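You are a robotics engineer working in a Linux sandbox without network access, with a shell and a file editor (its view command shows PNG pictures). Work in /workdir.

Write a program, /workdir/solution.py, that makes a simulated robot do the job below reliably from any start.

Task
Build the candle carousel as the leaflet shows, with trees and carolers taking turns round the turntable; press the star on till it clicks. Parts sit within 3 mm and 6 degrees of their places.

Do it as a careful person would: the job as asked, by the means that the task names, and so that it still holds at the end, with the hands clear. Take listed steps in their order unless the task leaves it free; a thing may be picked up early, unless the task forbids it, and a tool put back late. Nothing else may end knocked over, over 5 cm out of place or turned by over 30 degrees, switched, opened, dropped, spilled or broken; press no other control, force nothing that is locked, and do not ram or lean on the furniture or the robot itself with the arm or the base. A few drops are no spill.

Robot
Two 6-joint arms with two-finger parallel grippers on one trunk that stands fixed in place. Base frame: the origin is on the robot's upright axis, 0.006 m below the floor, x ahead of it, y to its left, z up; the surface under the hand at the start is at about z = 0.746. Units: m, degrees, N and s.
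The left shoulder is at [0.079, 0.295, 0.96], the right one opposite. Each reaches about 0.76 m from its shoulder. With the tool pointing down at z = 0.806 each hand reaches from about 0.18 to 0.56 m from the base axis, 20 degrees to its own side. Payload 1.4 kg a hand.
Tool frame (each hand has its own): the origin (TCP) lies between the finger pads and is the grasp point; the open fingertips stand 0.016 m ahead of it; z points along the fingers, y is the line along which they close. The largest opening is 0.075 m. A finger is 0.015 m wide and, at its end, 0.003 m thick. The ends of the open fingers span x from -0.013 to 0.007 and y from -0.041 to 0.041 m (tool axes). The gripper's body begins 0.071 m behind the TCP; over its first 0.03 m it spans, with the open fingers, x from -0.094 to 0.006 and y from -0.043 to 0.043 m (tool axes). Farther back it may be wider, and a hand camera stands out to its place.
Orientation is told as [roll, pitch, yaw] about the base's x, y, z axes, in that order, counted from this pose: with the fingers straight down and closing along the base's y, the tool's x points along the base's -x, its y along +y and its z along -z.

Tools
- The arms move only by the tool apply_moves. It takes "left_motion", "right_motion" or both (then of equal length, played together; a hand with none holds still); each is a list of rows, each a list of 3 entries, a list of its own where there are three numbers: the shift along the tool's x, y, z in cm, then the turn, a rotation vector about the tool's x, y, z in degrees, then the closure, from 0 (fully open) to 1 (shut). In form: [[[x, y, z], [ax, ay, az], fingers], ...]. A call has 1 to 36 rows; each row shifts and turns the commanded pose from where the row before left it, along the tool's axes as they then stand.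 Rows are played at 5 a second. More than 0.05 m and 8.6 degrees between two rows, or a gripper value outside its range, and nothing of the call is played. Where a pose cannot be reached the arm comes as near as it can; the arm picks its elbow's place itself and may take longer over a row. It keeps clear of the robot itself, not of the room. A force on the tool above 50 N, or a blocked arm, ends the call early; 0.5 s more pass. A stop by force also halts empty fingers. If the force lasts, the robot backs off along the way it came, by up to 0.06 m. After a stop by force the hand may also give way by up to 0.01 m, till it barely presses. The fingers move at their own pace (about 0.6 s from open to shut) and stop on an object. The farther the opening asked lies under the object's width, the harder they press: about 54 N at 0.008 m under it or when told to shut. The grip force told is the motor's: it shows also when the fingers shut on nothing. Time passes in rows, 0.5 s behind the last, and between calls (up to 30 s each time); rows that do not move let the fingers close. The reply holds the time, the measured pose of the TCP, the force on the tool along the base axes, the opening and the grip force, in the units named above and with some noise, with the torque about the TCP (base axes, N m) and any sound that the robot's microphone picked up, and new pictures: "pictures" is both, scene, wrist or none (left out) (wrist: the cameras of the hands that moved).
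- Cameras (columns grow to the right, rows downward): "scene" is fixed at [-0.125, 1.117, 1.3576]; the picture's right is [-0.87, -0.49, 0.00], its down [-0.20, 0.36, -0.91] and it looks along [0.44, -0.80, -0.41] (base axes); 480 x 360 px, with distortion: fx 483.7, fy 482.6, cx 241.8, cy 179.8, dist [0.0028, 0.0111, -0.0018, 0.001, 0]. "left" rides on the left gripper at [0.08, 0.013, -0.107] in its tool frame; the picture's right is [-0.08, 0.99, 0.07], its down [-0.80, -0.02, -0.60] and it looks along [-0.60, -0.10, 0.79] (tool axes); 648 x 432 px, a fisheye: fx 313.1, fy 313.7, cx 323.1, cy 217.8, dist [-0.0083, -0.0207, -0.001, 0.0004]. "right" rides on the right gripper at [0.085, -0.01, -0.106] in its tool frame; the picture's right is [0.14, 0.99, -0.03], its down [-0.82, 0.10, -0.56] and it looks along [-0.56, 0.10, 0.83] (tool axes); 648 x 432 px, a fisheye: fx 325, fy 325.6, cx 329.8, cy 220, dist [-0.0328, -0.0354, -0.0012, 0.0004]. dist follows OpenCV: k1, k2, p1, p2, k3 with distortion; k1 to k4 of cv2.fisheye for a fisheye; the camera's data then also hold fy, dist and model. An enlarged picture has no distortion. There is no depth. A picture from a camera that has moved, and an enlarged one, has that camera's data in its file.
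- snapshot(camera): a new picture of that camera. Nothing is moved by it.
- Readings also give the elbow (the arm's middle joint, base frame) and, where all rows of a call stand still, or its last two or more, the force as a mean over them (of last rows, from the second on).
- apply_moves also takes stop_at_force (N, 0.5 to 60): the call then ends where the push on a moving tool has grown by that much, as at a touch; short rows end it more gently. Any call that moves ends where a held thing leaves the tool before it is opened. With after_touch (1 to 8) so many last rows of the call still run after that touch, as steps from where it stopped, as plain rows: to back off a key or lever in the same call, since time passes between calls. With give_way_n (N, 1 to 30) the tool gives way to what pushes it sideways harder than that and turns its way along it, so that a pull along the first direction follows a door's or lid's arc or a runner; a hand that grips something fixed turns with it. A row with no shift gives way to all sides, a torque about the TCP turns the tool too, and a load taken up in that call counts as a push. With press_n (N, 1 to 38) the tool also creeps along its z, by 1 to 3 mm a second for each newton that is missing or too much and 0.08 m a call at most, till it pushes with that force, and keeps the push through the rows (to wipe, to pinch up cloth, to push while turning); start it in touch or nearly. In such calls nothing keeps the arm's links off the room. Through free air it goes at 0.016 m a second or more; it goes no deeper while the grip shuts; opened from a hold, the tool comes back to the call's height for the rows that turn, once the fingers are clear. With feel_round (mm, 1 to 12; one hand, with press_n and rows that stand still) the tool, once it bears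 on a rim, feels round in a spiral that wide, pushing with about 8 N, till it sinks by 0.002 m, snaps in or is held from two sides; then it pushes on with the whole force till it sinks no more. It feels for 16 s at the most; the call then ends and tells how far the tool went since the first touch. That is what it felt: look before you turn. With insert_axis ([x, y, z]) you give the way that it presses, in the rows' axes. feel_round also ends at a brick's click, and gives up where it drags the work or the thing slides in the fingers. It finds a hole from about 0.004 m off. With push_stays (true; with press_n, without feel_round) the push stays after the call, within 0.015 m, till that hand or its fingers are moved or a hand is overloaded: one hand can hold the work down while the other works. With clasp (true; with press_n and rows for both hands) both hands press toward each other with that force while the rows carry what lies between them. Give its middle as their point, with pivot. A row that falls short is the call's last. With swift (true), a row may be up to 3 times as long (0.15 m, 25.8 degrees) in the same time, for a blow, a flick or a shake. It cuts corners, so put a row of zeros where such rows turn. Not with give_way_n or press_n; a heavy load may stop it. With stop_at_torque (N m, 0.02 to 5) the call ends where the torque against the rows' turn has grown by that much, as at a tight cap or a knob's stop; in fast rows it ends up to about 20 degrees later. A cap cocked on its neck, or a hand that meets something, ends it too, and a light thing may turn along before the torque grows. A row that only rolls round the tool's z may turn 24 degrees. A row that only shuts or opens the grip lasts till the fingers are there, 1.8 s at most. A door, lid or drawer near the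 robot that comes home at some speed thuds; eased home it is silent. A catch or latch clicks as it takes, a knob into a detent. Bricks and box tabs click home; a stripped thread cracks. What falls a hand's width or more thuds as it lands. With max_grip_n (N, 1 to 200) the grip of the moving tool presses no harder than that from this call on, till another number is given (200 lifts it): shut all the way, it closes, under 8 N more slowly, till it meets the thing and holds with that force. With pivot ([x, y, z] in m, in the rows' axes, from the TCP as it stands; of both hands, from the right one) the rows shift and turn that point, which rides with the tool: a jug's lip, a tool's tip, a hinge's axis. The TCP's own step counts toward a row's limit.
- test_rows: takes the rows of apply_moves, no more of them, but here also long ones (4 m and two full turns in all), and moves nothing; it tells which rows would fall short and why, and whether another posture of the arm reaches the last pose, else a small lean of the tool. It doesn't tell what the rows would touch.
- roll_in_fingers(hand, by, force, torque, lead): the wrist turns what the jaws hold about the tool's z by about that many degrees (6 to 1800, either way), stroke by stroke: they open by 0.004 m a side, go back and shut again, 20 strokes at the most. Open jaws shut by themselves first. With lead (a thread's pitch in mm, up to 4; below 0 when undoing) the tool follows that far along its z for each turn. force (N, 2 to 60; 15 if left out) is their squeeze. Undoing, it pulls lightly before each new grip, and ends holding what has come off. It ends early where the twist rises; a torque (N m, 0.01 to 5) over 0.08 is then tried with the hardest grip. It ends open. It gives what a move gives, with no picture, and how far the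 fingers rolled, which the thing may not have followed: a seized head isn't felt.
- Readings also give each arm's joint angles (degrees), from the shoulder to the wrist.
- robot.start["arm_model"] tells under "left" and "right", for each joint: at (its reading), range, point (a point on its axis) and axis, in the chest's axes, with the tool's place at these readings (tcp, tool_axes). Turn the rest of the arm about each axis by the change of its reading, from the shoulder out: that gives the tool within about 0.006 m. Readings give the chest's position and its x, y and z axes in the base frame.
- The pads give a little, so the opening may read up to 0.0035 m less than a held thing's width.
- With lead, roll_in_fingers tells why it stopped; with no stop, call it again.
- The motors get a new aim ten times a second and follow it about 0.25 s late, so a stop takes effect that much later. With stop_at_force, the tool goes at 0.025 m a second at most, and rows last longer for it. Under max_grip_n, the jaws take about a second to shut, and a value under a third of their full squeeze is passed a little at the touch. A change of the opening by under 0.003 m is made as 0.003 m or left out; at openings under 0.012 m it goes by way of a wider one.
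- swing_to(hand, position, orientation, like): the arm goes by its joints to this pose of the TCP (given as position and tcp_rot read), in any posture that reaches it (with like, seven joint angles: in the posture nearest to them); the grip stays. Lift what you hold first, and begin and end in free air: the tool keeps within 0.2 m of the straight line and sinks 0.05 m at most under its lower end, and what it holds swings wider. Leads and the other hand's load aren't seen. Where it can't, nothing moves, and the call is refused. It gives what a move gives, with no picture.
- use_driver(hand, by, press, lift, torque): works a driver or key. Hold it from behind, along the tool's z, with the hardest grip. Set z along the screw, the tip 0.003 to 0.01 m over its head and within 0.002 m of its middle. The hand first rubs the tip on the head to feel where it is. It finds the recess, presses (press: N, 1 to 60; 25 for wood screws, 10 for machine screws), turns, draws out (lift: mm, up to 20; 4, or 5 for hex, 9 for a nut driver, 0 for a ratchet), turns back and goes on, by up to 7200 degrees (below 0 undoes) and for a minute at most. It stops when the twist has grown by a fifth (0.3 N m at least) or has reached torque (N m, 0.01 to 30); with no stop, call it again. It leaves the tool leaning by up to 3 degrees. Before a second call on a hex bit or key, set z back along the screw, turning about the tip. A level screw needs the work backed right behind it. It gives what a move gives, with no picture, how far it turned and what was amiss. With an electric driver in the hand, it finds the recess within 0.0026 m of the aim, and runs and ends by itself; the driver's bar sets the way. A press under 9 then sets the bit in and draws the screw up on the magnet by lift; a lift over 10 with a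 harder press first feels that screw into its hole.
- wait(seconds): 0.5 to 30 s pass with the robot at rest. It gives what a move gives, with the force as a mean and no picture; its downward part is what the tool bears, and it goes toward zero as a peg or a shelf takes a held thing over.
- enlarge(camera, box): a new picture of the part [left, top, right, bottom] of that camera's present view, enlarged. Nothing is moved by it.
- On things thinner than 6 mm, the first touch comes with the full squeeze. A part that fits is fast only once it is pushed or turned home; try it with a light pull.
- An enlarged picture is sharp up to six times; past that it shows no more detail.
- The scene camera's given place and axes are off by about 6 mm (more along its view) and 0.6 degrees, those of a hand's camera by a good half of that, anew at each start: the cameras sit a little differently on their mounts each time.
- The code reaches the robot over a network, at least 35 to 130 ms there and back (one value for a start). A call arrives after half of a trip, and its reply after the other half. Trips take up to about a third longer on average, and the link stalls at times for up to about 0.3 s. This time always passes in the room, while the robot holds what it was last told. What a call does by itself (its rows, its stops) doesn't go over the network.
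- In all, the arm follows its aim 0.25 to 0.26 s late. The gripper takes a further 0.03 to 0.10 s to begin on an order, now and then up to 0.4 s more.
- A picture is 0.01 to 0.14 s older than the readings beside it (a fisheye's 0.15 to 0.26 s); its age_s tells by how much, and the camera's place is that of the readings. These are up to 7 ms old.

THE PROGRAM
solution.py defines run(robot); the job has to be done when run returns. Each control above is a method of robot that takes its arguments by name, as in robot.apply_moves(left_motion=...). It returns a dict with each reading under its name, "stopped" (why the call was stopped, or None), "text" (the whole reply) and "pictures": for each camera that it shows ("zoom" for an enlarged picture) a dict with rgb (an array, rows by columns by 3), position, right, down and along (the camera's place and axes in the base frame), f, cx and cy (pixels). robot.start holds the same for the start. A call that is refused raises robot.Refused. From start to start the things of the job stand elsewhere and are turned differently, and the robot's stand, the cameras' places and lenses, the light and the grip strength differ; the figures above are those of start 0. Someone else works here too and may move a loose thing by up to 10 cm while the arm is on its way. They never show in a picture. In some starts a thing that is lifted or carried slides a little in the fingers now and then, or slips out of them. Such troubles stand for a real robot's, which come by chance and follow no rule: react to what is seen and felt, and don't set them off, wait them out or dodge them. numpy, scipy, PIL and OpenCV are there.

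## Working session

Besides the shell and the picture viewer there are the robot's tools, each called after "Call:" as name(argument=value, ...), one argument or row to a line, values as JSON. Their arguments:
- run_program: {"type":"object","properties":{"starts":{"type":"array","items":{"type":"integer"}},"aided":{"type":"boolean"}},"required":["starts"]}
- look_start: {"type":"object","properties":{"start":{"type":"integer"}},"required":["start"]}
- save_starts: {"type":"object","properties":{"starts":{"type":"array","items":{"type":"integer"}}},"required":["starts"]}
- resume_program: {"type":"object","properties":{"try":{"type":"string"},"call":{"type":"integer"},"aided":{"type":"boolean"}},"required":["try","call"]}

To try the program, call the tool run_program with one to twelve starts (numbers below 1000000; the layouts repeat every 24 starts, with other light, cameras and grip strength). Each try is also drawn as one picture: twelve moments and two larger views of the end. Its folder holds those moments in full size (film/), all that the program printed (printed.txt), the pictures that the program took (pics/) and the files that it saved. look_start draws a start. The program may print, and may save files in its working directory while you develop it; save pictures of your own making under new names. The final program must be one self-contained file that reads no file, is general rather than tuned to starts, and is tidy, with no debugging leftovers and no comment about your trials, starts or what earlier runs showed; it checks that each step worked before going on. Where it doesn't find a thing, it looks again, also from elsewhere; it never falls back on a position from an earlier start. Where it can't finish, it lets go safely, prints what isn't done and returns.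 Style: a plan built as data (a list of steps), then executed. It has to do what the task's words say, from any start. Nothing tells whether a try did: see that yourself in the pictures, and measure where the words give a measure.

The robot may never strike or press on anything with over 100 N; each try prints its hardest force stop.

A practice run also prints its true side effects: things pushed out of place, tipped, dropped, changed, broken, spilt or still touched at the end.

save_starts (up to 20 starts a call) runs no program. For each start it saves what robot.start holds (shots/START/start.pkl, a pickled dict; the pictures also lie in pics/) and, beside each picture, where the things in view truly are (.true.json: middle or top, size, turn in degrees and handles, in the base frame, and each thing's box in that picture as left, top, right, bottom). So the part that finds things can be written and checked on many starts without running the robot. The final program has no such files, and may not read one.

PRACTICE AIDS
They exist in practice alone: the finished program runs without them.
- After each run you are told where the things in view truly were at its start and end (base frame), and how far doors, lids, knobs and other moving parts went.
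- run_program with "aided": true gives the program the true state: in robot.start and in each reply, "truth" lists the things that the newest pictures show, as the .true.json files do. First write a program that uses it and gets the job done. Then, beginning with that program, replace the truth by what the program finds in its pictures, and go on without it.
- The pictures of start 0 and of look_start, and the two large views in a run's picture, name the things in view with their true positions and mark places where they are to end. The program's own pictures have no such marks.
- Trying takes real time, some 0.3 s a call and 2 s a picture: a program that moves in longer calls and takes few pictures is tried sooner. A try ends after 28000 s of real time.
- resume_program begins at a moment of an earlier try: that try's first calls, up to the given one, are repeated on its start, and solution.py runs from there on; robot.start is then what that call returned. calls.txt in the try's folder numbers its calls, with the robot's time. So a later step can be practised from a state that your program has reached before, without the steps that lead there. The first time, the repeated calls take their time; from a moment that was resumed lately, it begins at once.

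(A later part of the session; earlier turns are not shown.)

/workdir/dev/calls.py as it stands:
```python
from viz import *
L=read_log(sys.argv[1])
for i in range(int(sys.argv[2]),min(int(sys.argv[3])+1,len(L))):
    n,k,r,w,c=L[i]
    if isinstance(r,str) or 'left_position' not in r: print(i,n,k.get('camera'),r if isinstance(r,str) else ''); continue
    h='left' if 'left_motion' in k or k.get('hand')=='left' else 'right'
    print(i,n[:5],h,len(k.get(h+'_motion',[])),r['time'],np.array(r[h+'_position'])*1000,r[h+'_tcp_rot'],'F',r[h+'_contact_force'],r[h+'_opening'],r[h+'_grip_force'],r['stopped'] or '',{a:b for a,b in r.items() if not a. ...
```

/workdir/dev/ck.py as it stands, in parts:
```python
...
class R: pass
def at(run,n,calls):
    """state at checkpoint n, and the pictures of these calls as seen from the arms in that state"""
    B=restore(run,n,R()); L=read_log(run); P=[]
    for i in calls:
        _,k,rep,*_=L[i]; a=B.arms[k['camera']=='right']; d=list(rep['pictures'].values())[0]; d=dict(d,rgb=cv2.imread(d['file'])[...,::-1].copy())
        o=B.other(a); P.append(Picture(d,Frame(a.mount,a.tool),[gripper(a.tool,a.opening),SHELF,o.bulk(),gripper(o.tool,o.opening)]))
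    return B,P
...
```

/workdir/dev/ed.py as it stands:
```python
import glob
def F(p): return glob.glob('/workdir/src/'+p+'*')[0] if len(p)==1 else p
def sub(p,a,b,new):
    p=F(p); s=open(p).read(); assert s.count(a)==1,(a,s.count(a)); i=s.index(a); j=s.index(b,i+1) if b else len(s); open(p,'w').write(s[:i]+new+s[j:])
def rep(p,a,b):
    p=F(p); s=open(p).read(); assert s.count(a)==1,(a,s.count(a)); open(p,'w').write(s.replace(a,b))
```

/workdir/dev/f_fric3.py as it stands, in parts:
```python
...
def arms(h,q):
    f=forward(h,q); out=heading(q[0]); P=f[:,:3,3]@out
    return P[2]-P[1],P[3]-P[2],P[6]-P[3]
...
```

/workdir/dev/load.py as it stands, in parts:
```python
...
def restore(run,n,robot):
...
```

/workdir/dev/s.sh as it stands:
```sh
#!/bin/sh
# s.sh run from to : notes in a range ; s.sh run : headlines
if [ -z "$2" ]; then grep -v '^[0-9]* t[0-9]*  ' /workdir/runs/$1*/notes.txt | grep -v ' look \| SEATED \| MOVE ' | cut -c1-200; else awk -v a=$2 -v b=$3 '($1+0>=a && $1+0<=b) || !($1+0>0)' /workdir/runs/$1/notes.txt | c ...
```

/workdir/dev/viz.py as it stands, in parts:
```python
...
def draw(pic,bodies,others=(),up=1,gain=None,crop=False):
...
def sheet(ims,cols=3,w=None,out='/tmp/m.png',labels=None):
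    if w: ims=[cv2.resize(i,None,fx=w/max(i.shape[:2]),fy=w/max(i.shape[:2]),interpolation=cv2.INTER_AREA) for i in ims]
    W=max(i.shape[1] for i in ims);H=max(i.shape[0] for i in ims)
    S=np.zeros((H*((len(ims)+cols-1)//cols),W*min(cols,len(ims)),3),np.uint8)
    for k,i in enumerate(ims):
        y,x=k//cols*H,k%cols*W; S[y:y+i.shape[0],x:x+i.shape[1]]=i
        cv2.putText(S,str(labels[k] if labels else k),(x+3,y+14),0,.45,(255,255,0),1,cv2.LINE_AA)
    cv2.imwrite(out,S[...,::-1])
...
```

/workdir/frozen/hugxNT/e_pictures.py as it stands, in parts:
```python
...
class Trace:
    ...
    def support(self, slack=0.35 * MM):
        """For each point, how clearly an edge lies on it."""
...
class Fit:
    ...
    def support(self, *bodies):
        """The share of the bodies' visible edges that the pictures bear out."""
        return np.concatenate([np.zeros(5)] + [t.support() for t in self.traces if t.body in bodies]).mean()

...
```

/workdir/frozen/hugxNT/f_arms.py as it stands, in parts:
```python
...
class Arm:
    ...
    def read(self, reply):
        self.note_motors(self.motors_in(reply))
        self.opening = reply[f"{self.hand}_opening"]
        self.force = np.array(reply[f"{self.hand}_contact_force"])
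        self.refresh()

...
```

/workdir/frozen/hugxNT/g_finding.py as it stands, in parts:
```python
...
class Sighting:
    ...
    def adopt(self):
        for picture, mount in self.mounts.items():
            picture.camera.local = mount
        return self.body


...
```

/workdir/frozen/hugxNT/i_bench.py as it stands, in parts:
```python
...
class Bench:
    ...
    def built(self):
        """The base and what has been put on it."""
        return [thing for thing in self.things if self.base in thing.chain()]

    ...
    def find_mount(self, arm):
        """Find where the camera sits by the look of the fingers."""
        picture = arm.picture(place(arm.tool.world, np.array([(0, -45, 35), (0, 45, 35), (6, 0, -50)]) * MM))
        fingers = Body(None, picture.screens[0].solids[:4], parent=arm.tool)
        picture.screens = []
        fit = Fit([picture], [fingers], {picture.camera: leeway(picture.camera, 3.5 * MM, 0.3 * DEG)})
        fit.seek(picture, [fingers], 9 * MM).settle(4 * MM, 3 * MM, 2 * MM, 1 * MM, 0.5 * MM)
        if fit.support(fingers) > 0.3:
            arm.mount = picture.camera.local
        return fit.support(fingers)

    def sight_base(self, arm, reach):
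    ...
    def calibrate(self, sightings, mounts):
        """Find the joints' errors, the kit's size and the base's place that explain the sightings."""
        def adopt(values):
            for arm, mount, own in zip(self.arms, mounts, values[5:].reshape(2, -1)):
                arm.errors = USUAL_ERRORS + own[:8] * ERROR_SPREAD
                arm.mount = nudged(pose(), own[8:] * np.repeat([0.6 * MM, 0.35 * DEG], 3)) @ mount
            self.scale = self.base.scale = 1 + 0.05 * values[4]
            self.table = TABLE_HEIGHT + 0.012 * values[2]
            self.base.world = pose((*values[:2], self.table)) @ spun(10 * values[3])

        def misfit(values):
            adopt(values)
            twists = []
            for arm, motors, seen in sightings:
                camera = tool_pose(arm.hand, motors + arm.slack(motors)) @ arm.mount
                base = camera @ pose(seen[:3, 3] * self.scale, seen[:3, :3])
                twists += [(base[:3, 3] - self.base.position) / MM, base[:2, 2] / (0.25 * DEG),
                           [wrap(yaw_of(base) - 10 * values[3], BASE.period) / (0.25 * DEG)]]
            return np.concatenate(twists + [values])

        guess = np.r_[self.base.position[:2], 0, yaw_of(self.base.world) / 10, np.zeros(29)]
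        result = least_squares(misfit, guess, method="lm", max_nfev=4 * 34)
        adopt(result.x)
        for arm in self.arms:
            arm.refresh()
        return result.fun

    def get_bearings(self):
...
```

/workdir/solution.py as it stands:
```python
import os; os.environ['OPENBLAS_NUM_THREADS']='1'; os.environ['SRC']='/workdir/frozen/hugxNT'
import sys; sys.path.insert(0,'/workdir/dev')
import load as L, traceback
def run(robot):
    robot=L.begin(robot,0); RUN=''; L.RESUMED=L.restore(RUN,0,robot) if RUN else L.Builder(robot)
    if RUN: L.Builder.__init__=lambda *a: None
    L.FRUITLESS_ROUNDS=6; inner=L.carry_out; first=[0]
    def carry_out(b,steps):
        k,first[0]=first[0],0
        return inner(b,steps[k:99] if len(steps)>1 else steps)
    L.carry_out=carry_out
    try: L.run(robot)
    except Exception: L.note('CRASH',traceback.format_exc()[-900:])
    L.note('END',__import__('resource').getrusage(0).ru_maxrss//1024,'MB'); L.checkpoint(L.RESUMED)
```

```bash
cd /workdir && sh dev/s.sh 038_start141 58 100 150 | grep -i "base"; sh dev/s.sh 038_start147 88 125 150 | grep -v "  build"; sh dev/s.sh 038_start161 353 400 150| head -12; cd dev; python calls.py 038_start161 350 354; python - <<'E'
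from ck import *
B=restore('038_start147',78,R()); print([t.position for t in B.things if t.kind is TURNTABLE])
import glob
n=sorted(int(f.split('_')[-1][:-4]) for f in glob.glob('/workdir/runs/038_start147/ck_*'))
B=restore('038_start147',[k for k in n if k>90][0],R()); print([t.position for t in B.things if t.kind is TURNTABLE])
B,P=at('038_start161',353,[353]); print(B.base.position, B.arms[1].joints/DEG)
sheet([draw(P[0],B.built(),B.things,up=2)],1,1200)
E
```

```text
58 t139 TROUBLE set out the base : the hand did not get to the base 
63 t148 base again 0.04 [486.4 -183.1 737.1]
65 t148 base again 0.78 [572.7 -232.7 737.1]
85 t184 BASE [572.7 -232.7 737.1] [-146.9 101.7 0.0]
88 t192   close base [-0.6 0.2 -0.1 -0.1 0.2 0.1] (0.82)
91 t197 MOVE base right 1.21 tilt 32.00
88 t185 TROUBLE set the turntable in the bearing : the fingers missed the turntable 
93 t196 base again 0.78 [388.4 -30.5 739.0]
113 t237 stock 10 ((turntable 0.80) (candle 0.67)) ()
116 t255   close turntable [1.9 -0.2 -0.1 -0.2 -0.5 -0.1] (0.91)
116 t255  scrutiny turntable [343.8 -464.6 759.5] 0.14 merit 0.81 0.91 spare 0.32
119 t259   close candle [1.1 2.6 2.4 -0.3 0.0 0.0] (0.92)
119 t259  scrutiny candle [367.9 308.6 777.8] 0.58 merit 0.00 0.92 spare 0.09
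119 t259 BASE [388.4 -30.5 739.0] [0.0 0.0 0.0]
119 t259 MOVE turntable [0.0 0.0 18.6] right 1.02 tilt 16.00 (31 35)
121 t263   near [2.2 0.5 -0.5 -0.1 -0.4 -0.0] ()
122 t263   close turntable [0.9 -0.1 -0.5 0.1 0.2 0.2] (0.88)
124 t266  approach [1.6 -0.4 0.6 -0.1 -0.0 0.1] [0.4 0.2 -0.1 -0.1 -0.0 0.1] open 41.00
125 t268  approach [0.2 -1.4 -0.2 -0.0 0.0 -0.2] [0.2 -1.4 -0.2 -0.0 0.0 -0.2] open 41.00
353 t593   build 1 0.30 ([0.0 0.0 0.0 0.0 0.0 0.0] [0.5 -3.6 -1.0 -1.1 1.0 -0.4])
353 t593 TROUBLE lay the cross on the pillars : the base is not where it was 
355 t604  bring [0.3 0.5 -0.6 0.1 -0.3 0.1] [0.3 0.5 -0.6 0.1 -0.3 0.1] [2.4 0.5 -0.2]
356 t605  bring [0.0 0.3 -5.5 0.1 -0.2 0.0] [0.0 0.3 -5.5 0.1 -0.2 0.0] [-0.3 -1.0 3.6]
363 t620 base again 0.80 [373.9 1.5 728.7]
367 t623   build 2 0.77 ([-0.2 -1.0 -0.9 0.1 -0.4 -0.1] [0.5 0.0 -1.7 -0.3 -0.4 0.4])
367 t623 INSPECT ((turntable 0.76 False) (tree 0.61 False) (tree 0.57 False) (caroler 0.69 False) (caroler 0.66 False) (pillar 0.80 False) (pillar 0.7
367 t623   pillars ((0.04 0.80) (0.10 0.73) (0.26 0.75) (0.31 0.67))
387 t665 stock 10 () ()
387 t665 BASE [373.9 1.5 728.7] [0.0 0.0 0.0]
387 t665 MOVE cross [0.0 0.0 132.8] left 1.79 tilt 16.00 (16 19)
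389 t673   near [3.5 -0.4 -3.5 0.0 -0.3 0.3] ()
350 apply left 3 569.2 [ 291.6 -193.6  767.7] [-0.9, -25.3, -53.9] F [-0.9, 0.1, 0.1] 0.0252 55.3  {'head pan, tilt': [3.2, 65.6]}
351 apply left 6 571.0 [ 291.3 -191.5  806.7] [-0.7, -25.2, -53.9] F [0.3, 1.4, 0.1] 0.0252 56.0  {'head pan, tilt': [3.2, 65.6]}
352 apply right 26 592.6 [  78.8  -71.7 1043. ] [7.7, -39.2, 14.6] F [0.7, -0.8, 0.7] 0.0748 0.0  {'head pan, tilt': [3.2, 65.6]}
353 enlarge right 
354 apply left 34 601.9 [455.  479.  791.6] [-0.3, -24.6, 48.8] F [-0.8, 0.2, 0.0] 0.0252 55.9  {'head pan, tilt': [3.2, 65.6]}
[array([ 0.39, -0.45,  0.74])]
[array([ 0.34, -0.46,  0.74])]
[0.37 0.   0.73] [100.98 -17.01  18.02  -4.66 -39.57 -84.42]
```

View /tmp/m.png

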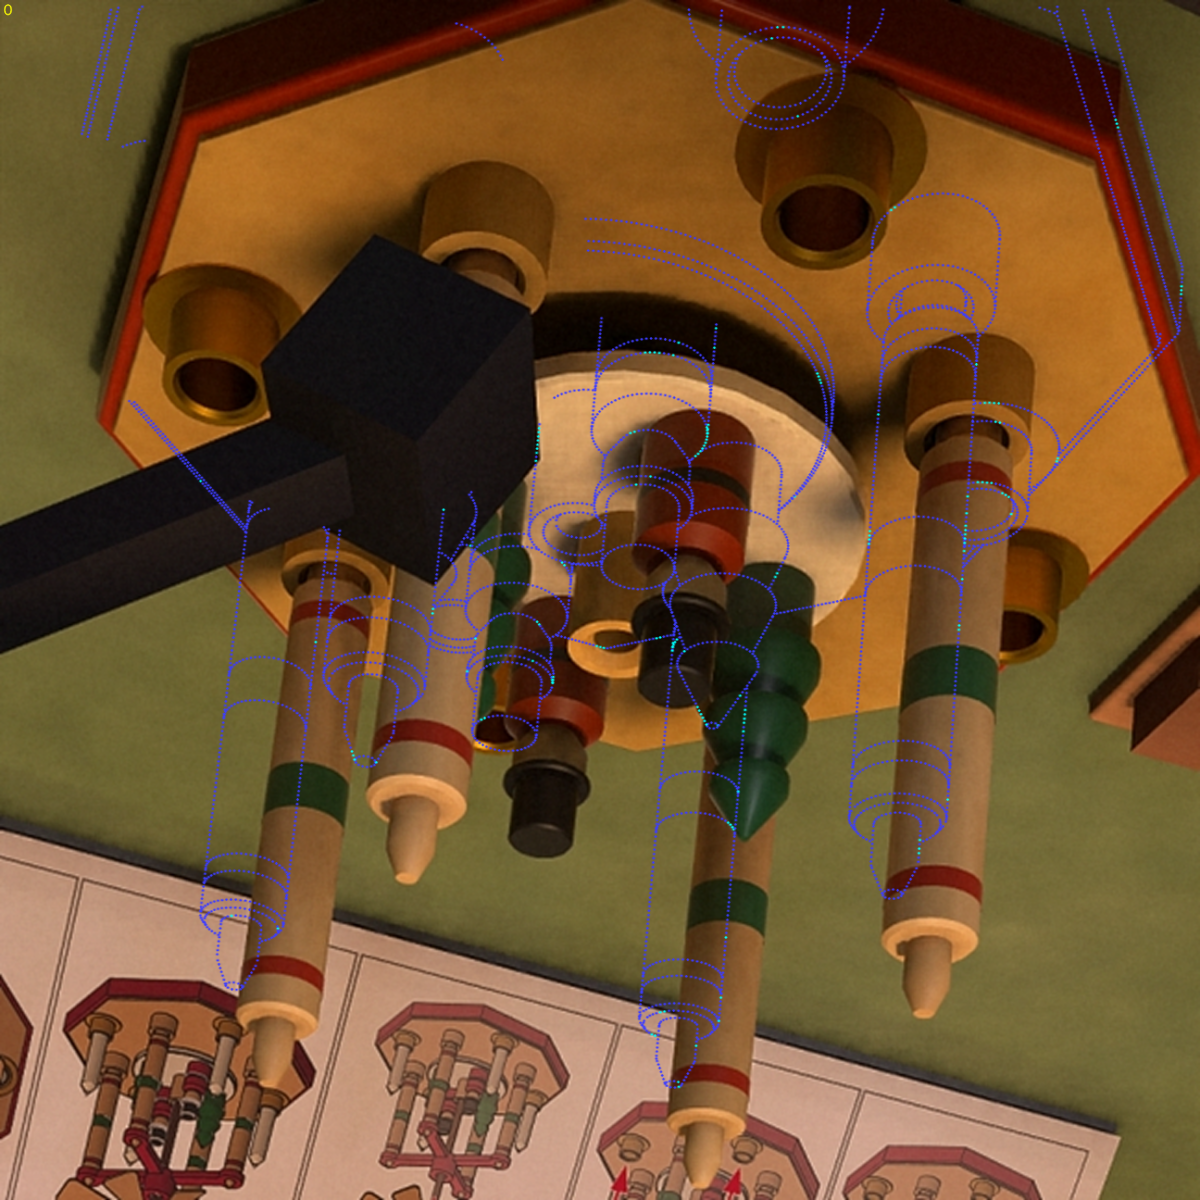

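```bash
cd /workdir && cp -r src /tmp/src_038 && cat dev/build.py && python dev/build.py && wc solution.py && awk 'length>120' solution.py | wc -l && grep -n "note(\|checkpoint\|# dev\|UNITS\|traceback\|RESUMED\|open(" solution.py; sed -n 1,200p solution.py
```

```text
import glob,re
s=''.join(open(f).read() for f in sorted(glob.glob('/workdir/src/*.py')))
out=[l for l in s.split('\n') if not re.match(r'\s*(note|checkpoint)\(',l) and not l.endswith('# dev')]
import sys
t='\n'.join(out); compile(t,'solution','exec'); open(sys.argv[1] if len(sys.argv)>1 else '/workdir/solution.py','w').write(t)
print(len(out),'lines; long:',[i+1 for i,l in enumerate(out) if len(l)>120])
2529 lines; long: []
  2528  15909 131971 solution.py
0
1313:    def is_open(sighting):
1318:            if sighting.merit > least and is_open(sighting):
1338:        rest = [each for each in tried if each.body.kind is kind and is_open(each)]
import itertools
from collections.abc import Callable, Sequence
from contextlib import suppress
from dataclasses import dataclass, replace
from functools import lru_cache

import cv2
import numpy as np
from scipy.ndimage import percentile_filter
from scipy.optimize import least_squares
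from scipy.sparse.csgraph import dijkstra
from scipy.spatial import ConvexHull
from scipy.spatial.distance import cdist
from scipy.spatial.transform import Rotation

MM = 0.001
DEG = np.pi / 180
UP = np.array([0.0, 0.0, 1.0])
HANDS = ("left", "right")
FINGERS_DOWN = np.diag([-1.0, 1.0, -1.0])


class Trouble(Exception):
    """A step did not work."""


# ---------------------------------------------------------------- geometry

def unit(v):
    v = np.asarray(v, float)
    return v / (np.linalg.norm(v, axis=-1, keepdims=True) + 1e-12)


def norm(v):
    return np.linalg.norm(v, axis=-1)


def turn(rotvec):
    rotvec = np.asarray(rotvec, float)
    return cv2.Rodrigues(rotvec)[0] if rotvec.ndim == 1 else Rotation.from_rotvec(rotvec).as_matrix()


def turn_of(matrix):
    return Rotation.from_matrix(matrix).as_rotvec()


def turn_onto(a, b):
    """The shortest rotation that takes direction a to direction b."""
    axis = np.cross(a, b)
    return turn(unit(axis) * np.arctan2(norm(axis), np.dot(a, b)))


def pose(position=(0, 0, 0), rotation=np.eye(3)):
    result = np.zeros(np.broadcast_shapes(np.shape(position)[:-1], np.shape(rotation)[:-2]) + (4, 4))
    result[..., :3, :3], result[..., :3, 3], result[..., 3, 3] = rotation, position, 1
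    return result


def inverse(frame):
    return np.linalg.inv(frame)


def place(frame, points):
    origin = frame[:3, 3] if frame.ndim == 2 else frame[..., None, :3, 3]
    return np.asarray(points, float) @ frame[..., :3, :3].swapaxes(-1, -2) + origin


def shifted(frame, shift):
    return pose(frame[..., :3, 3] + shift, frame[..., :3, :3])


def nudged(frame, twist):
    """The frame shifted by twist[:3] and turned about its own origin by twist[3:]."""
    return pose(frame[:3, 3] + twist[:3], turn(twist[3:]) @ frame[:3, :3])


def twist_between(a, b):
    return np.r_[b[:3, 3] - a[:3, 3], turn_of(b[:3, :3] @ a[:3, :3].T)]


def lean_of(frame):
    return np.arccos(np.clip(frame[..., 2, 2], -1, 1))


def lies(frame):
    return lean_of(frame) > 45 * DEG


def yaw_of(frame):
    level = turn_onto(frame[:3, 2], UP) @ frame[:3, 0]
    return np.arctan2(level[1], level[0])


def heading(angle):
    return np.stack([np.cos(angle), np.sin(angle), np.zeros_like(angle)], -1)


def wrap(angle, period=2 * np.pi):
    return (angle + period / 2) % period - period / 2


def spun(angle):
    return pose(rotation=turn(np.multiply.outer(angle, UP)))


def pitched(angle):
    return pose(rotation=turn(np.multiply.outer(angle, [0, 1, 0])))


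def turned_like(frame, other, period):
    """The frame, spun by whole periods (by any angle if the period is 0) to be as like the other as it can."""
    spin = yaw_of(inverse(frame) @ other)
    return frame @ spun(spin - wrap(spin, period) if period else spin)


def hand_pose(position, yaw, tilt):
    """The tool with its fingers leaning by tilt from straight down, toward the heading yaw."""
    return pose(position) @ spun(yaw) @ pitched(-tilt) @ pose(rotation=FINGERS_DOWN)


def grid(*values):
    """All combinations of the values, as one array for each."""
    return [a.ravel() for a in np.meshgrid(*values, indexing="ij")]


def ramp(value, zero, one):
    return np.clip((value - zero) / (one - zero), 0, 1)


def peaks(points, scores, apart, count):
    """Indices of the best scores whose points keep apart from each other."""
    scores, found = scores.copy(), []
    while len(found) < count and len(scores) and scores.max() > -np.inf:
        found.append(int(scores.argmax()))
        scores[norm(points - points[found[-1]]) < apart] = -np.inf
    return found


# ---------------------------------------------------------------- arm kinematics

SHOULDER = {"left": np.array([0.06, 0.3, 0.96]), "right": np.array([0.06, -0.3, 0.96])}
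JOINT_AXES = np.eye(3)[[2, 1, 1, 1, 0, 2]]
LINKS = np.array([[20, 0, 0], [0, 0, 264], [245, 0, 60], [0, 0, -74], [0, 0, 0], [-44, 0, -166.3]]) * MM
WRIST = -LINKS[3:].sum(0) @ FINGERS_DOWN
JOINT_RANGE = np.array([[-148, 148], [-88, 118], [-88, 85], [-178, -2], [-88, 88], [-118, 118]]) * DEG


def forward(hand, joints):
    """The six joint frames and, last, the tool's pose."""
    joints = np.asarray(joints, float)
    frame, frames = pose(SHOULDER[hand]), []
    for k, (axis, link) in enumerate(zip(JOINT_AXES, LINKS)):
        skew, angle = np.pad(np.cross(np.eye(3), axis), (0, 1)), joints[..., k, None, None]
        frames.append(frame @ (np.eye(4) + np.sin(angle) * skew + (1 - np.cos(angle)) * (skew @ skew)))
        frame = frames[-1] @ pose(link)
    return np.stack(frames + [frame @ pose(rotation=FINGERS_DOWN)], -3)


def tool_pose(hand, joints):
    return forward(hand, joints)[..., 6, :, :]


def jacobian(hand, joints, point):
    """The twist at a point of the tool for a turn of each joint, as columns."""
    frames = forward(hand, joints)[:6]
    axes = np.einsum("jab,jb->ja", frames[:, :3, :3], JOINT_AXES)
    return np.c_[np.cross(axes, point - frames[:, :3, 3]), axes].T


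def joints_for(hand, tools):
    """Elbow-up joint angles for tool poses, and a measure of how far the arm stays from full stretch."""
    axes = tools[..., :3, :3] @ FINGERS_DOWN
    wrist = tools[..., :3, 3] - axes @ LINKS[5] - SHOULDER[hand]
    swing = np.arctan2(wrist[..., 1], wrist[..., 0])
    out, side = heading(swing), heading(swing + np.pi / 2)
    back = axes[..., 2]
    pitch = np.arctan2((back * out).sum(-1), back[..., 2])
    roll = -np.arcsin(np.clip((back * side).sum(-1), -1, 1))
    ahead = out * np.cos(pitch)[..., None] - UP * np.sin(pitch)[..., None]
    spin = np.arctan2(-(ahead * axes[..., 1]).sum(-1), (ahead * axes[..., 0]).sum(-1))
    far = norm(wrist[..., :2]) - LINKS[0, 0] - LINKS[3, 2] * np.sin(pitch)
    high = wrist[..., 2] - LINKS[3, 2] * np.cos(pitch)
    upper, fore = norm(LINKS[1]), norm(LINKS[2])
    cosine = (far ** 2 + high ** 2 - upper ** 2 - fore ** 2) / (2 * upper * fore)
    bend = np.arccos(np.clip(cosine, -1, 1))
    lift = np.arctan2(far, high) - np.arctan2(fore * np.sin(bend), upper + fore * np.cos(bend))
    elbow = bend - np.arctan2(LINKS[2, 0], LINKS[2, 2])
    return np.stack([swing, lift, elbow, pitch - lift - elbow, roll, spin], -1), (0.95 - cosine) * 2


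# ---------------------------------------------------------------- shapes

SKIN = 0.03 * MM


def spaced(length, spacing):
    count = max(1, int(np.ceil(length / spacing)))
    return (np.arange(count) + 0.5) / count
```

```bash
cd /workdir && cat src/f_arms.py
```

```text
# ---------------------------------------------------------------- the arms

WIDEST = 0.075
MOST_ROWS = 36
FINGER = np.array([[16, -5.3, 0, 3], [-8.2, -26.8, 0.6, 6.7], [-55, -66, 3.6, 25.7], [-66, -96, 3.6, 28]])
HAND_BALLS = np.array([(x, y, -80, 17) for x in (-4, -24, -44, -64, -84) for y in (-33, -11, 11, 33)]
                      + [(-44, 0, z, 36) for z in (-105, -135, -165, -195)]
                      + [(x, 0, -115, 13) for x in (0, 15, 30, 45, 60)]) * MM
LINK_BALLS = {0: [(0, 0, -60, 50), (10, 0, 0, 55)],
              1: [(0, 0, 55, 45), (0, 0, 110, 42), (0, 0, 160, 42), (0, 0, 210, 45), (0, 0, 264, 55)],
              2: [(x, 0, 60, 45) for x in (45, 95, 145, 195, 245)],
              3: [(40, 0, -20, 40), (68, 0, -74, 48)]}
PALM = box((-98, 10), (-70, 70), (-100, -60))
SHELF = Body(None, [box((-80, 160), (-432, 432), (798, 862))])
STIFFNESS = np.array([80, 80, 80, 10, 10, 10])
FRICTION = np.array([0.15, 0.32, 0.22, 0.18, 0.21, 0.15]) * DEG
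BACKLASH = np.array([0.14, 0, 0, 0, 0.07, 0.1]) * DEG
TOUCH = 3.0
USUAL_ERRORS = np.array([0, 0, 0, 0, 0, 0, 0.8, 0.15]) * DEG
ERROR_SPREAD = np.array([0.5, 0.6, 0.8, 2.2, 2, 1.5, 0.4, 0.15]) * DEG


@lru_cache(64)
def finger_solids(opening_mm):
    """The fingers' three pieces each; the rows of FINGER are z, rear x, inner y and outer y."""
    return [Block([(x, side * (opening_mm / 2 + y), z) for z, rear, *faces in rows for x in (rear, 6.5) for y in faces])
            for rows in zip(FINGER, FINGER[1:]) for side in (-1, 1)]


@lru_cache(64)
def finger_balls(opening_mm):
    balls = []
    for z in (13.5, 8, 2, -5, -13, -22, -33, -46, -62):
        rear, inner, outer = (np.interp(-z, -FINGER[:, 0], column) for column in FINGER.T[1:])
        radius = (outer - inner) / 2 + 0.8
        for x in np.linspace(rear + 0.7 * radius, 6.5 - 0.7 * radius, int((6.5 - rear) / (radius + 5)) + 1):
            balls += [(x, side * (opening_mm + inner + outer) / 2, z, radius) for side in (-1, 1)]
    return np.array(balls) * MM


def gripper(tool, opening):
    return Body(None, finger_solids(round(opening / MM, 1)) + [PALM], parent=tool)


class Arm:
    """One arm: its readings, its commands, and where its tool truly is.

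    Joint angles are true ones unless they are called the motors'.
    """

    def __init__(self, robot, hand):
        self.robot, self.hand = robot, hand
        self.errors, self.drift = USUAL_ERRORS.copy(), np.zeros(6)
        self.held, self.grasp, self.heard = None, pose(), ""
        self.play_taken, self.strain = np.zeros((2, 6))
        self.motors = self.motors_in(robot.start)
        self.read(robot.start)
        self.aim, self.asked_opening = self.motors, self.opening
        self.camera_data = robot.start["pictures"][hand]
        self.mount = inverse(tool_pose(hand, self.motors)) @ camera_pose(self.camera_data)

    def slack(self, motors):
        """What the true joint angles have over the motors': offsets and the wrist's droop."""
        result = np.zeros_like(motors) + self.errors[:6] + self.drift
        result[..., 3] -= self.errors[6] * np.sin(motors[..., 1:4].sum(-1))
        result[..., 4] -= self.errors[7] * np.tanh(motors[..., 4] / 0.15)
        return result

    def motors_in(self, reply):
        axes = Rotation.from_euler("xyz", reply[f"{self.hand}_tcp_rot"], degrees=True).as_matrix() @ FINGERS_DOWN
        return joints_for(self.hand, pose(reply[f"{self.hand}_position"], axes))[0]

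    def note_motors(self, motors):
        self.play_taken = np.clip(self.play_taken + motors - self.motors, -BACKLASH, BACKLASH)
        self.motors = motors

    def read(self, reply):
        self.note_motors(self.motors_in(reply))
        self.opening = reply[f"{self.hand}_opening"]
        self.force = np.array(reply[f"{self.hand}_contact_force"])
        self.refresh()

    def refresh(self):
        self.joints = self.motors + self.slack(self.motors) - self.play_taken
        self.tool = Frame(tool_pose(self.hand, self.joints))
        if self.held:
            self.held.parent = self.tool

    def trust_tool(self):
        """Take the tool's frame, as a fit has left it, to be true."""
        joints = joints_for(self.hand, self.tool.world)[0]
        self.drift, self.joints = self.drift + joints - self.joints, joints

    def solve(self, tools):
        """Joint angles for tool poses, and the room (rad) that is left to the end of the arm's range."""
        joints, stretch = joints_for(self.hand, tools)
        motors = joints - self.slack(joints)
        room = np.minimum(motors - JOINT_RANGE[:, 0], JOINT_RANGE[:, 1] - motors).min(-1)
        return joints, np.minimum(room, stretch)

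    def hand_balls(self, opening):
        camera = np.r_[place(self.mount, [0, 0, -0.012]), 0.026]
        return np.r_[finger_balls(round(opening / MM)), HAND_BALLS, [camera]]

    def balls(self, joints, opening, links=(2, 3), load=None):
        """Centres and radii of balls round the hand, these links, and points of a load in the tool's frame."""
        frames = forward(self.hand, joints)
        sets = [(6, self.hand_balls(opening))] + [(k, np.array(LINK_BALLS[k]) * MM) for k in links]
        if load is not None:
            sets.append((6, np.c_[load, np.full(len(load), 2 * MM)]))
        centres = np.concatenate([place(frames[..., k, :, :], balls[:, :3]) for k, balls in sets], -2)
        return centres, np.concatenate([balls[:, 3] for _, balls in sets])

    def own_gap(self, joints):
        """How far the fingertips and the camera stay from the arm's own foot and upper arm."""
        frames = forward(self.hand, joints)
        tips = place(frames[..., 6, :, :], [self.mount[:3, 3], (0, 0.03, 0), (0, -0.03, 0)])
        gaps = []
        for k in (0, 1):
            balls = np.array(LINK_BALLS[k]) * MM
            centres = place(frames[..., k, :, :], balls[:, :3])
            gaps.append((norm(tips[..., None, :] - centres[..., None, :, :]) - balls[:, 3]).min((-1, -2)))
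        return np.minimum(*gaps) - 0.03

    def bulk(self, joints=None, opening=None):
        joints = self.joints if joints is None else joints
        return Body(None, [Balls(*self.balls(joints, opening or self.opening, LINK_BALLS))])

    def load(self):
        return None if self.held is None else place(self.held.local, self.held.skeleton())

    def sweep(self, goals):
        """Bodies that stand for the room that the arm needs at these postures and on its way to the first."""
        way = np.linspace(self.joints, goals[0], 4)
        raised = self.solve(shifted(tool_pose(self.hand, way), 0.09 * UP))[0]
        return [self.bulk(joints, WIDEST) for joints in np.r_[goals[1:], way, raised]]

    def rests(self):
        """Postures to wait in, each farther out to the side than the one before."""
        side = np.sign(SHOULDER[self.hand][1])
        first = self.solve(hand_pose((0.34, side * 0.3, 1.01), -side * 35 * DEG, 20 * DEG))[0]
        return first + np.outer((0, 25 * DEG, 50 * DEG), (side, 0, 0, 0, 0, 0))

    def outlook(self, tool):
        """A stand-in for the picture that the camera takes with the open hand at this frame."""
        return Picture(self.camera_data, Frame(self.mount, tool), [gripper(tool, WIDEST), SHELF])

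    def picture(self, points=None):
        """A picture from the hand's camera; with points, an enlarged one that just takes them in."""
        whole = self.outlook(self.tool)
        if points is None:
            data = self.robot.snapshot(camera=self.hand)["pictures"][self.hand]
        else:
            pixels = np.clip(whole.pixels(points), 0, whole.size)
            side = int(np.clip(np.ptp(pixels, axis=0).max() + 30, 108, 360))
            corner = np.clip((pixels.max(0) + pixels.min(0) - side) / 2, 0, whole.size - 1 - side).astype(int)
            window = [*corner.tolist(), *(corner + side).tolist()]
            data = self.robot.enlarge(camera=self.hand, box=window)["pictures"]["zoom"]
        return Picture(data, whole.camera, [gripper(self.tool, self.opening), SHELF])

    def send(self, aims, openings):
        """Play one call's rows. Rows count from the last aim, so what is taken for that is corrected afterwards."""
        tools = tool_pose(self.hand, np.r_[[self.aim], aims])
        rows = [[(100 * step[:3, 3]).tolist(), (turn_of(step[:3, :3]) / DEG).tolist(), float(ramp(opening, WIDEST, 0))]
                for step, opening in zip(inverse(tools[:-1]) @ tools[1:], openings)]
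        reply = self.robot.apply_moves(**{f"{self.hand}_motion": rows})
        for aim in aims - self.strain:
            self.note_motors(np.clip(self.motors, aim - FRICTION, aim + FRICTION))
        expected, force = tool_pose(self.hand, self.motors), self.force
        self.read(reply)
        self.heard += str(reply.get("heard") or "")
        if reply["stopped"]:
            self.aim, self.strain = self.motors, np.zeros(6)
            raise Trouble(f"the {self.hand} arm was {reply['stopped']}")
        in_free_air = norm([force, self.force]).max() < TOUCH
        surprise = twist_between(expected, tool_pose(self.hand, self.motors)) * in_free_air
        gains = np.maximum(np.repeat([0.25, 0.12], 3), ramp(norm(surprise[:3]), 5 * MM, 12 * MM))
        self.aim = joints_for(self.hand, nudged(tools[-1], gains * surprise))[0]

    def play(self, targets, last_opening=None):
        """Take the motors to these angles, a row each, with aims that make up for friction and backlash."""
        aims, lead = [], 0
        for target, before in zip(targets, [self.motors - self.play_taken, *targets]):
            lead = np.clip(lead + (target - before) / (0.12 * DEG), -1, 1)
            aims.append(target + self.strain + lead * (FRICTION + BACKLASH) + (1 - np.abs(lead)) * self.play_taken)
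        while aims:
            rows = [self.aim]
            while aims and len(rows) <= MOST_ROWS:
                pieces = 1 + int(self.lengths([rows[-1], aims[0]])[0] / 0.046)
                rows.append(aims.pop(0) if pieces == 1 else rows[-1] + (aims[0] - rows[-1]) / pieces)
            openings = [self.asked_opening] * len(rows)
            if last_opening is not None and not aims:
                self.asked_opening = openings[-1] = last_opening
            self.send(np.array(rows[1:]), openings[1:])

    def lengths(self, path):
        """The length of each step of a path of joint angles, with turns counted as lengths too."""
        tools = tool_pose(self.hand, path)
        steps = inverse(tools[:-1]) @ tools[1:]
        return np.maximum(norm(steps[:, :3, 3]), 0.34 * norm(turn_of(steps[:, :3, :3])))

    def follow(self, legs, speeds):
        """Go along legs of joint angles, each begun and ended gently."""
        targets = [self.motors - self.play_taken]
        for leg, speed in zip(legs, speeds):
            corners = np.r_[targets[-1:], self.motors_for(np.atleast_2d(leg))]
            fine = np.concatenate([np.linspace(a, b, 12) for a, b in zip(corners, corners[1:])])
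            rows = np.r_[0, np.cumsum(self.lengths(fine) / (speed / 5) + 1e-9)]
            shares = np.r_[0.45, np.ones(int(np.ceil(max(rows[-1] - 0.9, 0)))), 0.45]
            marks = np.cumsum(shares) * rows[-1] / shares.sum()
            targets += list(np.stack([np.interp(marks, rows, column) for column in fine.T], 1))
        self.play(targets[1:] + targets[-1:])

    def motors_for(self, joints):
        return joints - self.slack(joints - self.slack(joints))

    def glide(self, goal, speed=0.06):
        """Take the tool along a straight line to a pose."""
        twist = twist_between(self.tool.world, goal)
        tools = np.array([nudged(self.tool.world, share * twist) for share in np.linspace(0.125, 1, 8)])
        self.follow([self.solve(tools)[0]], [speed])

    def miss(self, goal, points):
        """How far points of the tool are from where they would be at the goal; heights count less."""
        return norm((place(goal, points) - place(self.tool.world, points)) * [1, 1, 0.4]).max()

    def home_in(self, goal, points=(0, 0, 0), tolerance=MM, tries=4):
        """Aim anew till these points of the tool are where they would be at the goal."""
        for _ in range(tries):
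            if self.miss(goal, points) > tolerance:
                self.play([self.motors_for(self.solve(goal)[0])] * 2)

    def bear(self, force, point):
        """From the next move on, wind the joints' springs up so that they exert a force at a point."""
        self.strain = jacobian(self.hand, self.joints, point)[:3].T @ force / STIFFNESS

    def set_fingers(self, opening, push=0.0):
        """Move the fingers while the hand pushes on what it touches with just this force, downward."""
        self.bear(-push * UP, self.tool.position)
        self.play([self.motors - self.play_taken] * 3, opening)
        self.strain = np.zeros(6)
```

```bash
cd /workdir && python - <<'E'
import ast,re,collections
s=open('solution.py').read(); t=ast.parse(s)
words=collections.Counter(re.findall(r'[A-Za-z_]\w*',s))
for n in ast.walk(t):
    if isinstance(n,(ast.FunctionDef,ast.ClassDef)) and words[n.name]<2 and not n.name.startswith('__'): print('unused def',n.name)
    if isinstance(n,ast.FunctionDef):
        st={x.id for x in ast.walk(n) if isinstance(x,ast.Name) and isinstance(x.ctx,ast.Store)}|{a.arg for a in n.args.args}
        ld={x.id for x in ast.walk(n) if isinstance(x,ast.Name) and isinstance(x.ctx,ast.Load)}
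        if st-ld-{'_','self'}: print('unused local',n.name,st-ld-{'_','self'})
for n in t.body:
    if isinstance(n,ast.Assign):
        for x in ast.walk(n.targets[0]):
            if isinstance(x,ast.Name) and words[x.id]<2: print('unused const',x.id)
    if isinstance(n,(ast.Import,ast.ImportFrom)):
        for a in n.names:
            if words[a.asname or a.name]<2: print('unused import',a.name)
st={x.attr for x in ast.walk(t) if isinstance(x,ast.Attribute) and isinstance(x.ctx,ast.Store)}
ld={x.attr for x in ast.walk(t) if isinstance(x,ast.Attribute) and isinstance(x.ctx,ast.Load)}
print('attrs',st-ld)
# functions whose results are never used
used=set(); 
for p in ast.walk(t):
    for c in ast.iter_child_nodes(p):
        if isinstance(c,ast.Call) and not isinstance(p,ast.Expr): used.add(getattr(c.func,'attr',getattr(c.func,'id',None)))
for n in ast.walk(t):
    if isinstance(n,ast.FunctionDef) and n.name not in used and not n.decorator_list and any(isinstance(x,ast.Return) and x.value is not None for x in n.body): print('result unused',n.name)
E
grep -n "\.score" solution.py; sed -n '/^def colours/,/^class Trace/p' src/e_pictures.py; cat src/g_finding.py
```

```text
unused local standing {'kind'}
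unused local outline {'eye'}
attrs set()
result unused standing
result unused lying
result unused propped
result unused find_mount
result unused calibrate
result unused misfit
826:        self.traces, self.score = [], 0.0
865:        self.score = scores.max()
1196:            trials.append((fit.seek(picture, [base], 20 * MM).score, base.world))


# ---------------------------------------------------------------- finding things

FAINTLY_SEEN = 0.36
CLEARLY_SEEN, BARELY_SEEN = 0.75, 0.3


def paint_score(pictures, marks, poses, scale):
    """How well the pictures show a part's colours at each of these poses."""
    result = np.zeros(len(poses))
    for mark in marks:
        for sign, spots in ((1, mark.inside * MM * scale), (-1, mark.outside * MM * scale)):
            amount, seen = 0, 0.15 * max(len(spots), 1)
            for picture in pictures:
                side = unit(np.cross(poses[:, :3, 2], picture.camera.position - poses[:, :3, 3]))
                steps = np.stack([np.cross(side, poses[:, :3, 2]), side], 1)
                values, weights = picture.sample(mark.colour, place(poses, spots[:, :3]) + spots[:, 3:] @ steps)
                amount, seen = amount + values.sum(1), seen + weights.sum(1)
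            result += sign * amount / seen
    return result / len(marks)


def spot_base(picture, base, riders=()):
    """Put the base where a picture of a roughly known camera shows it; gives the share of its edges seen."""
    x, y, z = grid(np.arange(0.25, 0.75, 0.008), np.arange(-0.35, 0.35, 0.008), base.position[2:])
    spots = np.c_[x, y, z]
    best = (0.99 * FAINTLY_SEEN, base.world)
    for k in peaks(spots, paint_score([picture], BASE.marks, pose(spots), base.scale), 0.06, 3):
        trials = []
        for yaw in np.arange(0, 90, 9) * DEG:
            base.world = pose(spots[k]) @ spun(yaw)
            fit = Fit([picture], [base], {base: leeway(base, (0.02, 0.02, 0), 0)}, riders)
            trials.append((fit.seek(picture, [base], 20 * MM).score, base.world))
        for _, base.world in sorted(trials, key=lambda trial: -trial[0])[:3]:
            fit = Fit([picture], [base], {base: leeway(base, 12 * MM, 3 * DEG)}, riders)
            fit.settle(8 * MM, 6 * MM, 4 * MM, 3 * MM, 2 * MM, 2 * MM)
            best = max(best, (fit.support(base), base.world), key=lambda trial: trial[0])
        if best[0] > 0.55:
            break
    base.world = best[1]
    return best[0]


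@lru_cache(None)
def resting_poses(kind, lean):
    """The poses of a part that rests on a level top at this lean, with the middle of its first mark over the origin."""
    spins = np.arange(0, kind.period, 90 * DEG if kind is STAR else 7.5 * DEG) if kind in (STAR, CROSS) else [0]
    yaw, spin = grid(np.arange(0, 360 if lean else 1, 15) * DEG, spins)
    poses = spun(yaw) @ pitched(lean) @ spun(spin)
    key = place(poses, kind.marks[0].inside[:, :3]).mean(1) * MM
    lowest = place(poses, Body(kind, kind.solids).corners)[..., 2].min(1)
    return shifted(poses, -np.c_[key[:, :2], lowest]), key[0, 2] - lowest[0]


def likely_poses(pictures, kind, lean, spots, scale, count):
    """A few poses for each of the places whose colours are most like those of a part."""
    rests, height = resting_poses(kind, lean)
    front, best = kind.marks[0].inside[0, 3] * MM * np.cos(lean), []
    for colour in [kind.marks[0].colour] + ["yellow"] * bool(lean and kind is PILLAR):
        amount, seen = np.sum([p.sample(colour, spots + height * scale * UP
                                        + front * unit((p.camera.position - spots) * [1, 1, 0])) for p in pictures], 0)
        share = amount / (seen + 0.6)
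        best += list(np.argsort(-share)[:min(15000 // len(rests), (share > 0.15).sum())])
    poses = (pose(spots[best])[:, None] @ rests).reshape(-1, 4, 4)
    scores = paint_score(pictures, kind.marks, poses, scale)
    middles, found = place(poses, kind.solids[0].middle[None])[:, 0], []
    for k in peaks(middles, np.where(scores > 0.15, scores, -np.inf), 0.025 if lean else 0.014, count):
        near = np.flatnonzero((norm(middles - middles[k]) < 0.025) & (scores > scores[k] - 0.2))
        apart = 0.3 if kind is TURNTABLE else 0.7
        found += list(poses[near[peaks(poses[near, :3, 2], scores[near], apart, 4)] if lean else [k]])
    return found


def share_in_sight(picture, body, others=()):
    corners = place(body.world, body.corners[::1 + len(body.corners) // 40] * body.scale)
    return picture.shows(corners, [other for other in others if other is not body]).mean()


class Sighting:
    """A resting part fitted to pictures whose cameras may each be a little off. Its merit is about 1 if it is real."""

    def __init__(self, pictures, body, others=(), reach=7 * MM):
        pictures = [p for p in pictures if p.grain(body.position) < 1.9 * MM and share_in_sight(p, body, others) > 0.3]
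        upright = lean_of(body.world) < 8 * DEG and body.kind is not TURNTABLE
        angles = np.array([1, 1, 10 * (len(body.solids) > 1)] if upright else [5, 5, 10]) * DEG
        loose = {body: leeway(body, (8 * MM, 8 * MM, 3 * MM), angles, body.middle)}
        loose.update({picture.camera: leeway(picture.camera, 0.2 * reach, reach / 1.5) for picture in pictures})
        mounts = [picture.camera.local for picture in pictures]
        fit = Fit(pictures, [body], loose, others)
        for picture in pictures:
            fit.seek(picture, [body], reach)
        fit.settle(0.55 * reach, 0.4 * reach).try_spins(body).settle(3 * MM, 2 * MM, 1.5 * MM)
        colour = paint_score(pictures, body.kind.marks, body.world[None], body.scale)[0]
        counts = [len(trace.points) for trace in fit.traces]
        edges = [t.picture.edge_score(t.pixels, t.normals, 0) @ rarity(t.normals) for t in fit.traces]
        self.merit = np.dot(edges, counts) / (sum(counts) + 8) / body.kind.contrast * np.sqrt(ramp(colour, 0, 0.7))
        if body.kind in (SPINDLE, CANDLE) and not upright:
            self.merit *= 0.8
        self.body, self.mounts = body, {picture: picture.camera.local for picture in pictures}
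        for picture, mount in zip(pictures, mounts):
            picture.camera.local = mount

    def is_beyond_doubt(self):
        return self.merit > CLEARLY_SEEN + 0.25 / len(self.mounts) + 0.2 * lies(self.body.world)

    def adopt(self):
        for picture, mount in self.mounts.items():
            picture.camera.local = mount
        return self.body


def find_rack(pictures, spots, scale):
    poses = (pose(spots[::11])[:, None] @ spun(np.arange(-36, 37, 4) * DEG)).reshape(-1, 4, 4)
    scores = paint_score(pictures, RACK.marks, poses, scale)
    guesses = poses[peaks(place(poses, [(0.1, 0.1, 0), (-0.1, -0.1, 0)]).reshape(-1, 6), scores, 0.02, 5)]
    best = max((Sighting(pictures, Body(RACK, RACK.solids, scale, guess), reach=16 * MM) for guess in guesses),
               key=lambda each: each.merit)
    return [best.adopt()] if best.merit > 1.5 * BARELY_SEEN else []


def overlap(body, other):
    """Whether two bodies reach well into each other."""
    small, large = sorted((body, other), key=lambda each: np.ptp(each.corners, axis=0).max())
    core = small.middle + np.outer((-10 * MM, 0, 10 * MM), small.world[:3, 2])
    return large.distance(core, np.ones(3)).min() < 3 * MM


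def standing(kind):
    """Like lying and propped, this gives leans of a part, each with a height over the level top."""
    return [(0.0, 0.0)]


def lying(kind):
    return [(kind.fallen, 0.0)] * bool(kind.fallen)


def propped(kind):
    return itertools.product(np.unique(np.abs(kind.fallen + np.radians([-11, 0, 11]))), np.array([0, 12, 25]) * MM)


def find_parts(pictures, wanted, known, hints, spots, scale, phantoms=(), effort=0):
    """Look for the wanted kinds of parts over these spots; gives their sightings.

    hints are the parts as they were last known, and phantoms those that a close look did not bear out.
    """
    def consider(body, others, credit=1.0):
        tried.append(Sighting(pictures, body, known + others))
        tried[-1].merit *= credit * 0.7 ** sum(overlap(body, other) for other in phantoms if other.kind is body.kind)

    def is_open(sighting):
        return sighting.body.kind in wanted and not any(overlap(sighting.body, part) for part in parts)

    def take(least):
        for sighting in sorted(tried, key=lambda each: -each.merit):
            if sighting.merit > least and is_open(sighting):
                wanted.remove(sighting.body.kind)
                parts.append(sighting.adopt())
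                found.append(sighting)
        for picture in pictures:
            picture.blank([part for part in parts if not (hints and part.kind in (BASE, TURNTABLE))])

    def search(groups, attitudes):
        for kind in dict.fromkeys(wanted):
            for group, attitude in itertools.product(groups, attitudes):
                count = wanted.count(kind) + (2 + effort) * (1 + (kind is STAR)) * (group is pictures)
                guesses = np.reshape([guess for lean, rise in attitude(kind) for guess
                                      in likely_poses(group, kind, lean, spots + rise * UP, scale, count)], (-1, 4, 4))
                ends, scores = place(guesses, [0 * UP, 0.04 * UP]), paint_score(group, kind.marks, guesses, scale)
                for guess in guesses[peaks(ends.reshape(-1, 6), scores, 0.019, 4 * count)]:
                    consider(Body(kind, kind.solids, scale, guess), parts)
            take(CLEARLY_SEEN)

    def turn_round(kind):
        """Try other ways of lying at the place of the best sighting so far."""
        rest = [each for each in tried if each.body.kind is kind and is_open(each)]
        for best in sorted(rest, key=lambda each: each.merit)[-1:]:
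            for frame in resting_poses(kind, kind.fallen)[0][::4 if kind is STAR else 2]:
                body = Body(kind, kind.solids, scale, shifted(frame, np.median(spots, 0)))
                body.world = shifted(body.world, (best.body.middle - body.middle) * [1, 1, 0])
                consider(body, parts)

    wanted, parts, tried, found = list(wanted), [body for body in known if body.kind is not RACK], [], []
    take(CLEARLY_SEEN)
    for hint in hints:
        consider(hint, hints, credit=1.35)
    take(CLEARLY_SEEN)
    search([pictures], [standing])
    search([pictures], [standing, lying] + [propped] * bool(effort))
    search([[picture] for picture in pictures[-6:]], [standing, lying])
    for missing in dict.fromkeys(kind for kind in wanted if kind.fallen):
        turn_round(missing)
    take(BARELY_SEEN)
    return found
```

```bash
cd /workdir/dev && python - <<'E'
from ed import *
rep('i','''        return fit.support(fingers)
''','')
rep('i','''        result = least_squares(misfit, guess, method="lm", max_nfev=4 * 34)
        adopt(result.x)
''','''        adopt(least_squares(misfit, guess, method="lm", max_nfev=4 * 34).x)
''')
rep('i','''        return result.fun
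''','')
E
cd .. && python dev/build.py && cp solution.py /tmp/final_a.py && md5sum solution.py
```

```text
2526 lines; long: []
3d4a1d64d22864762a8f5ec278e96707  solution.py
```

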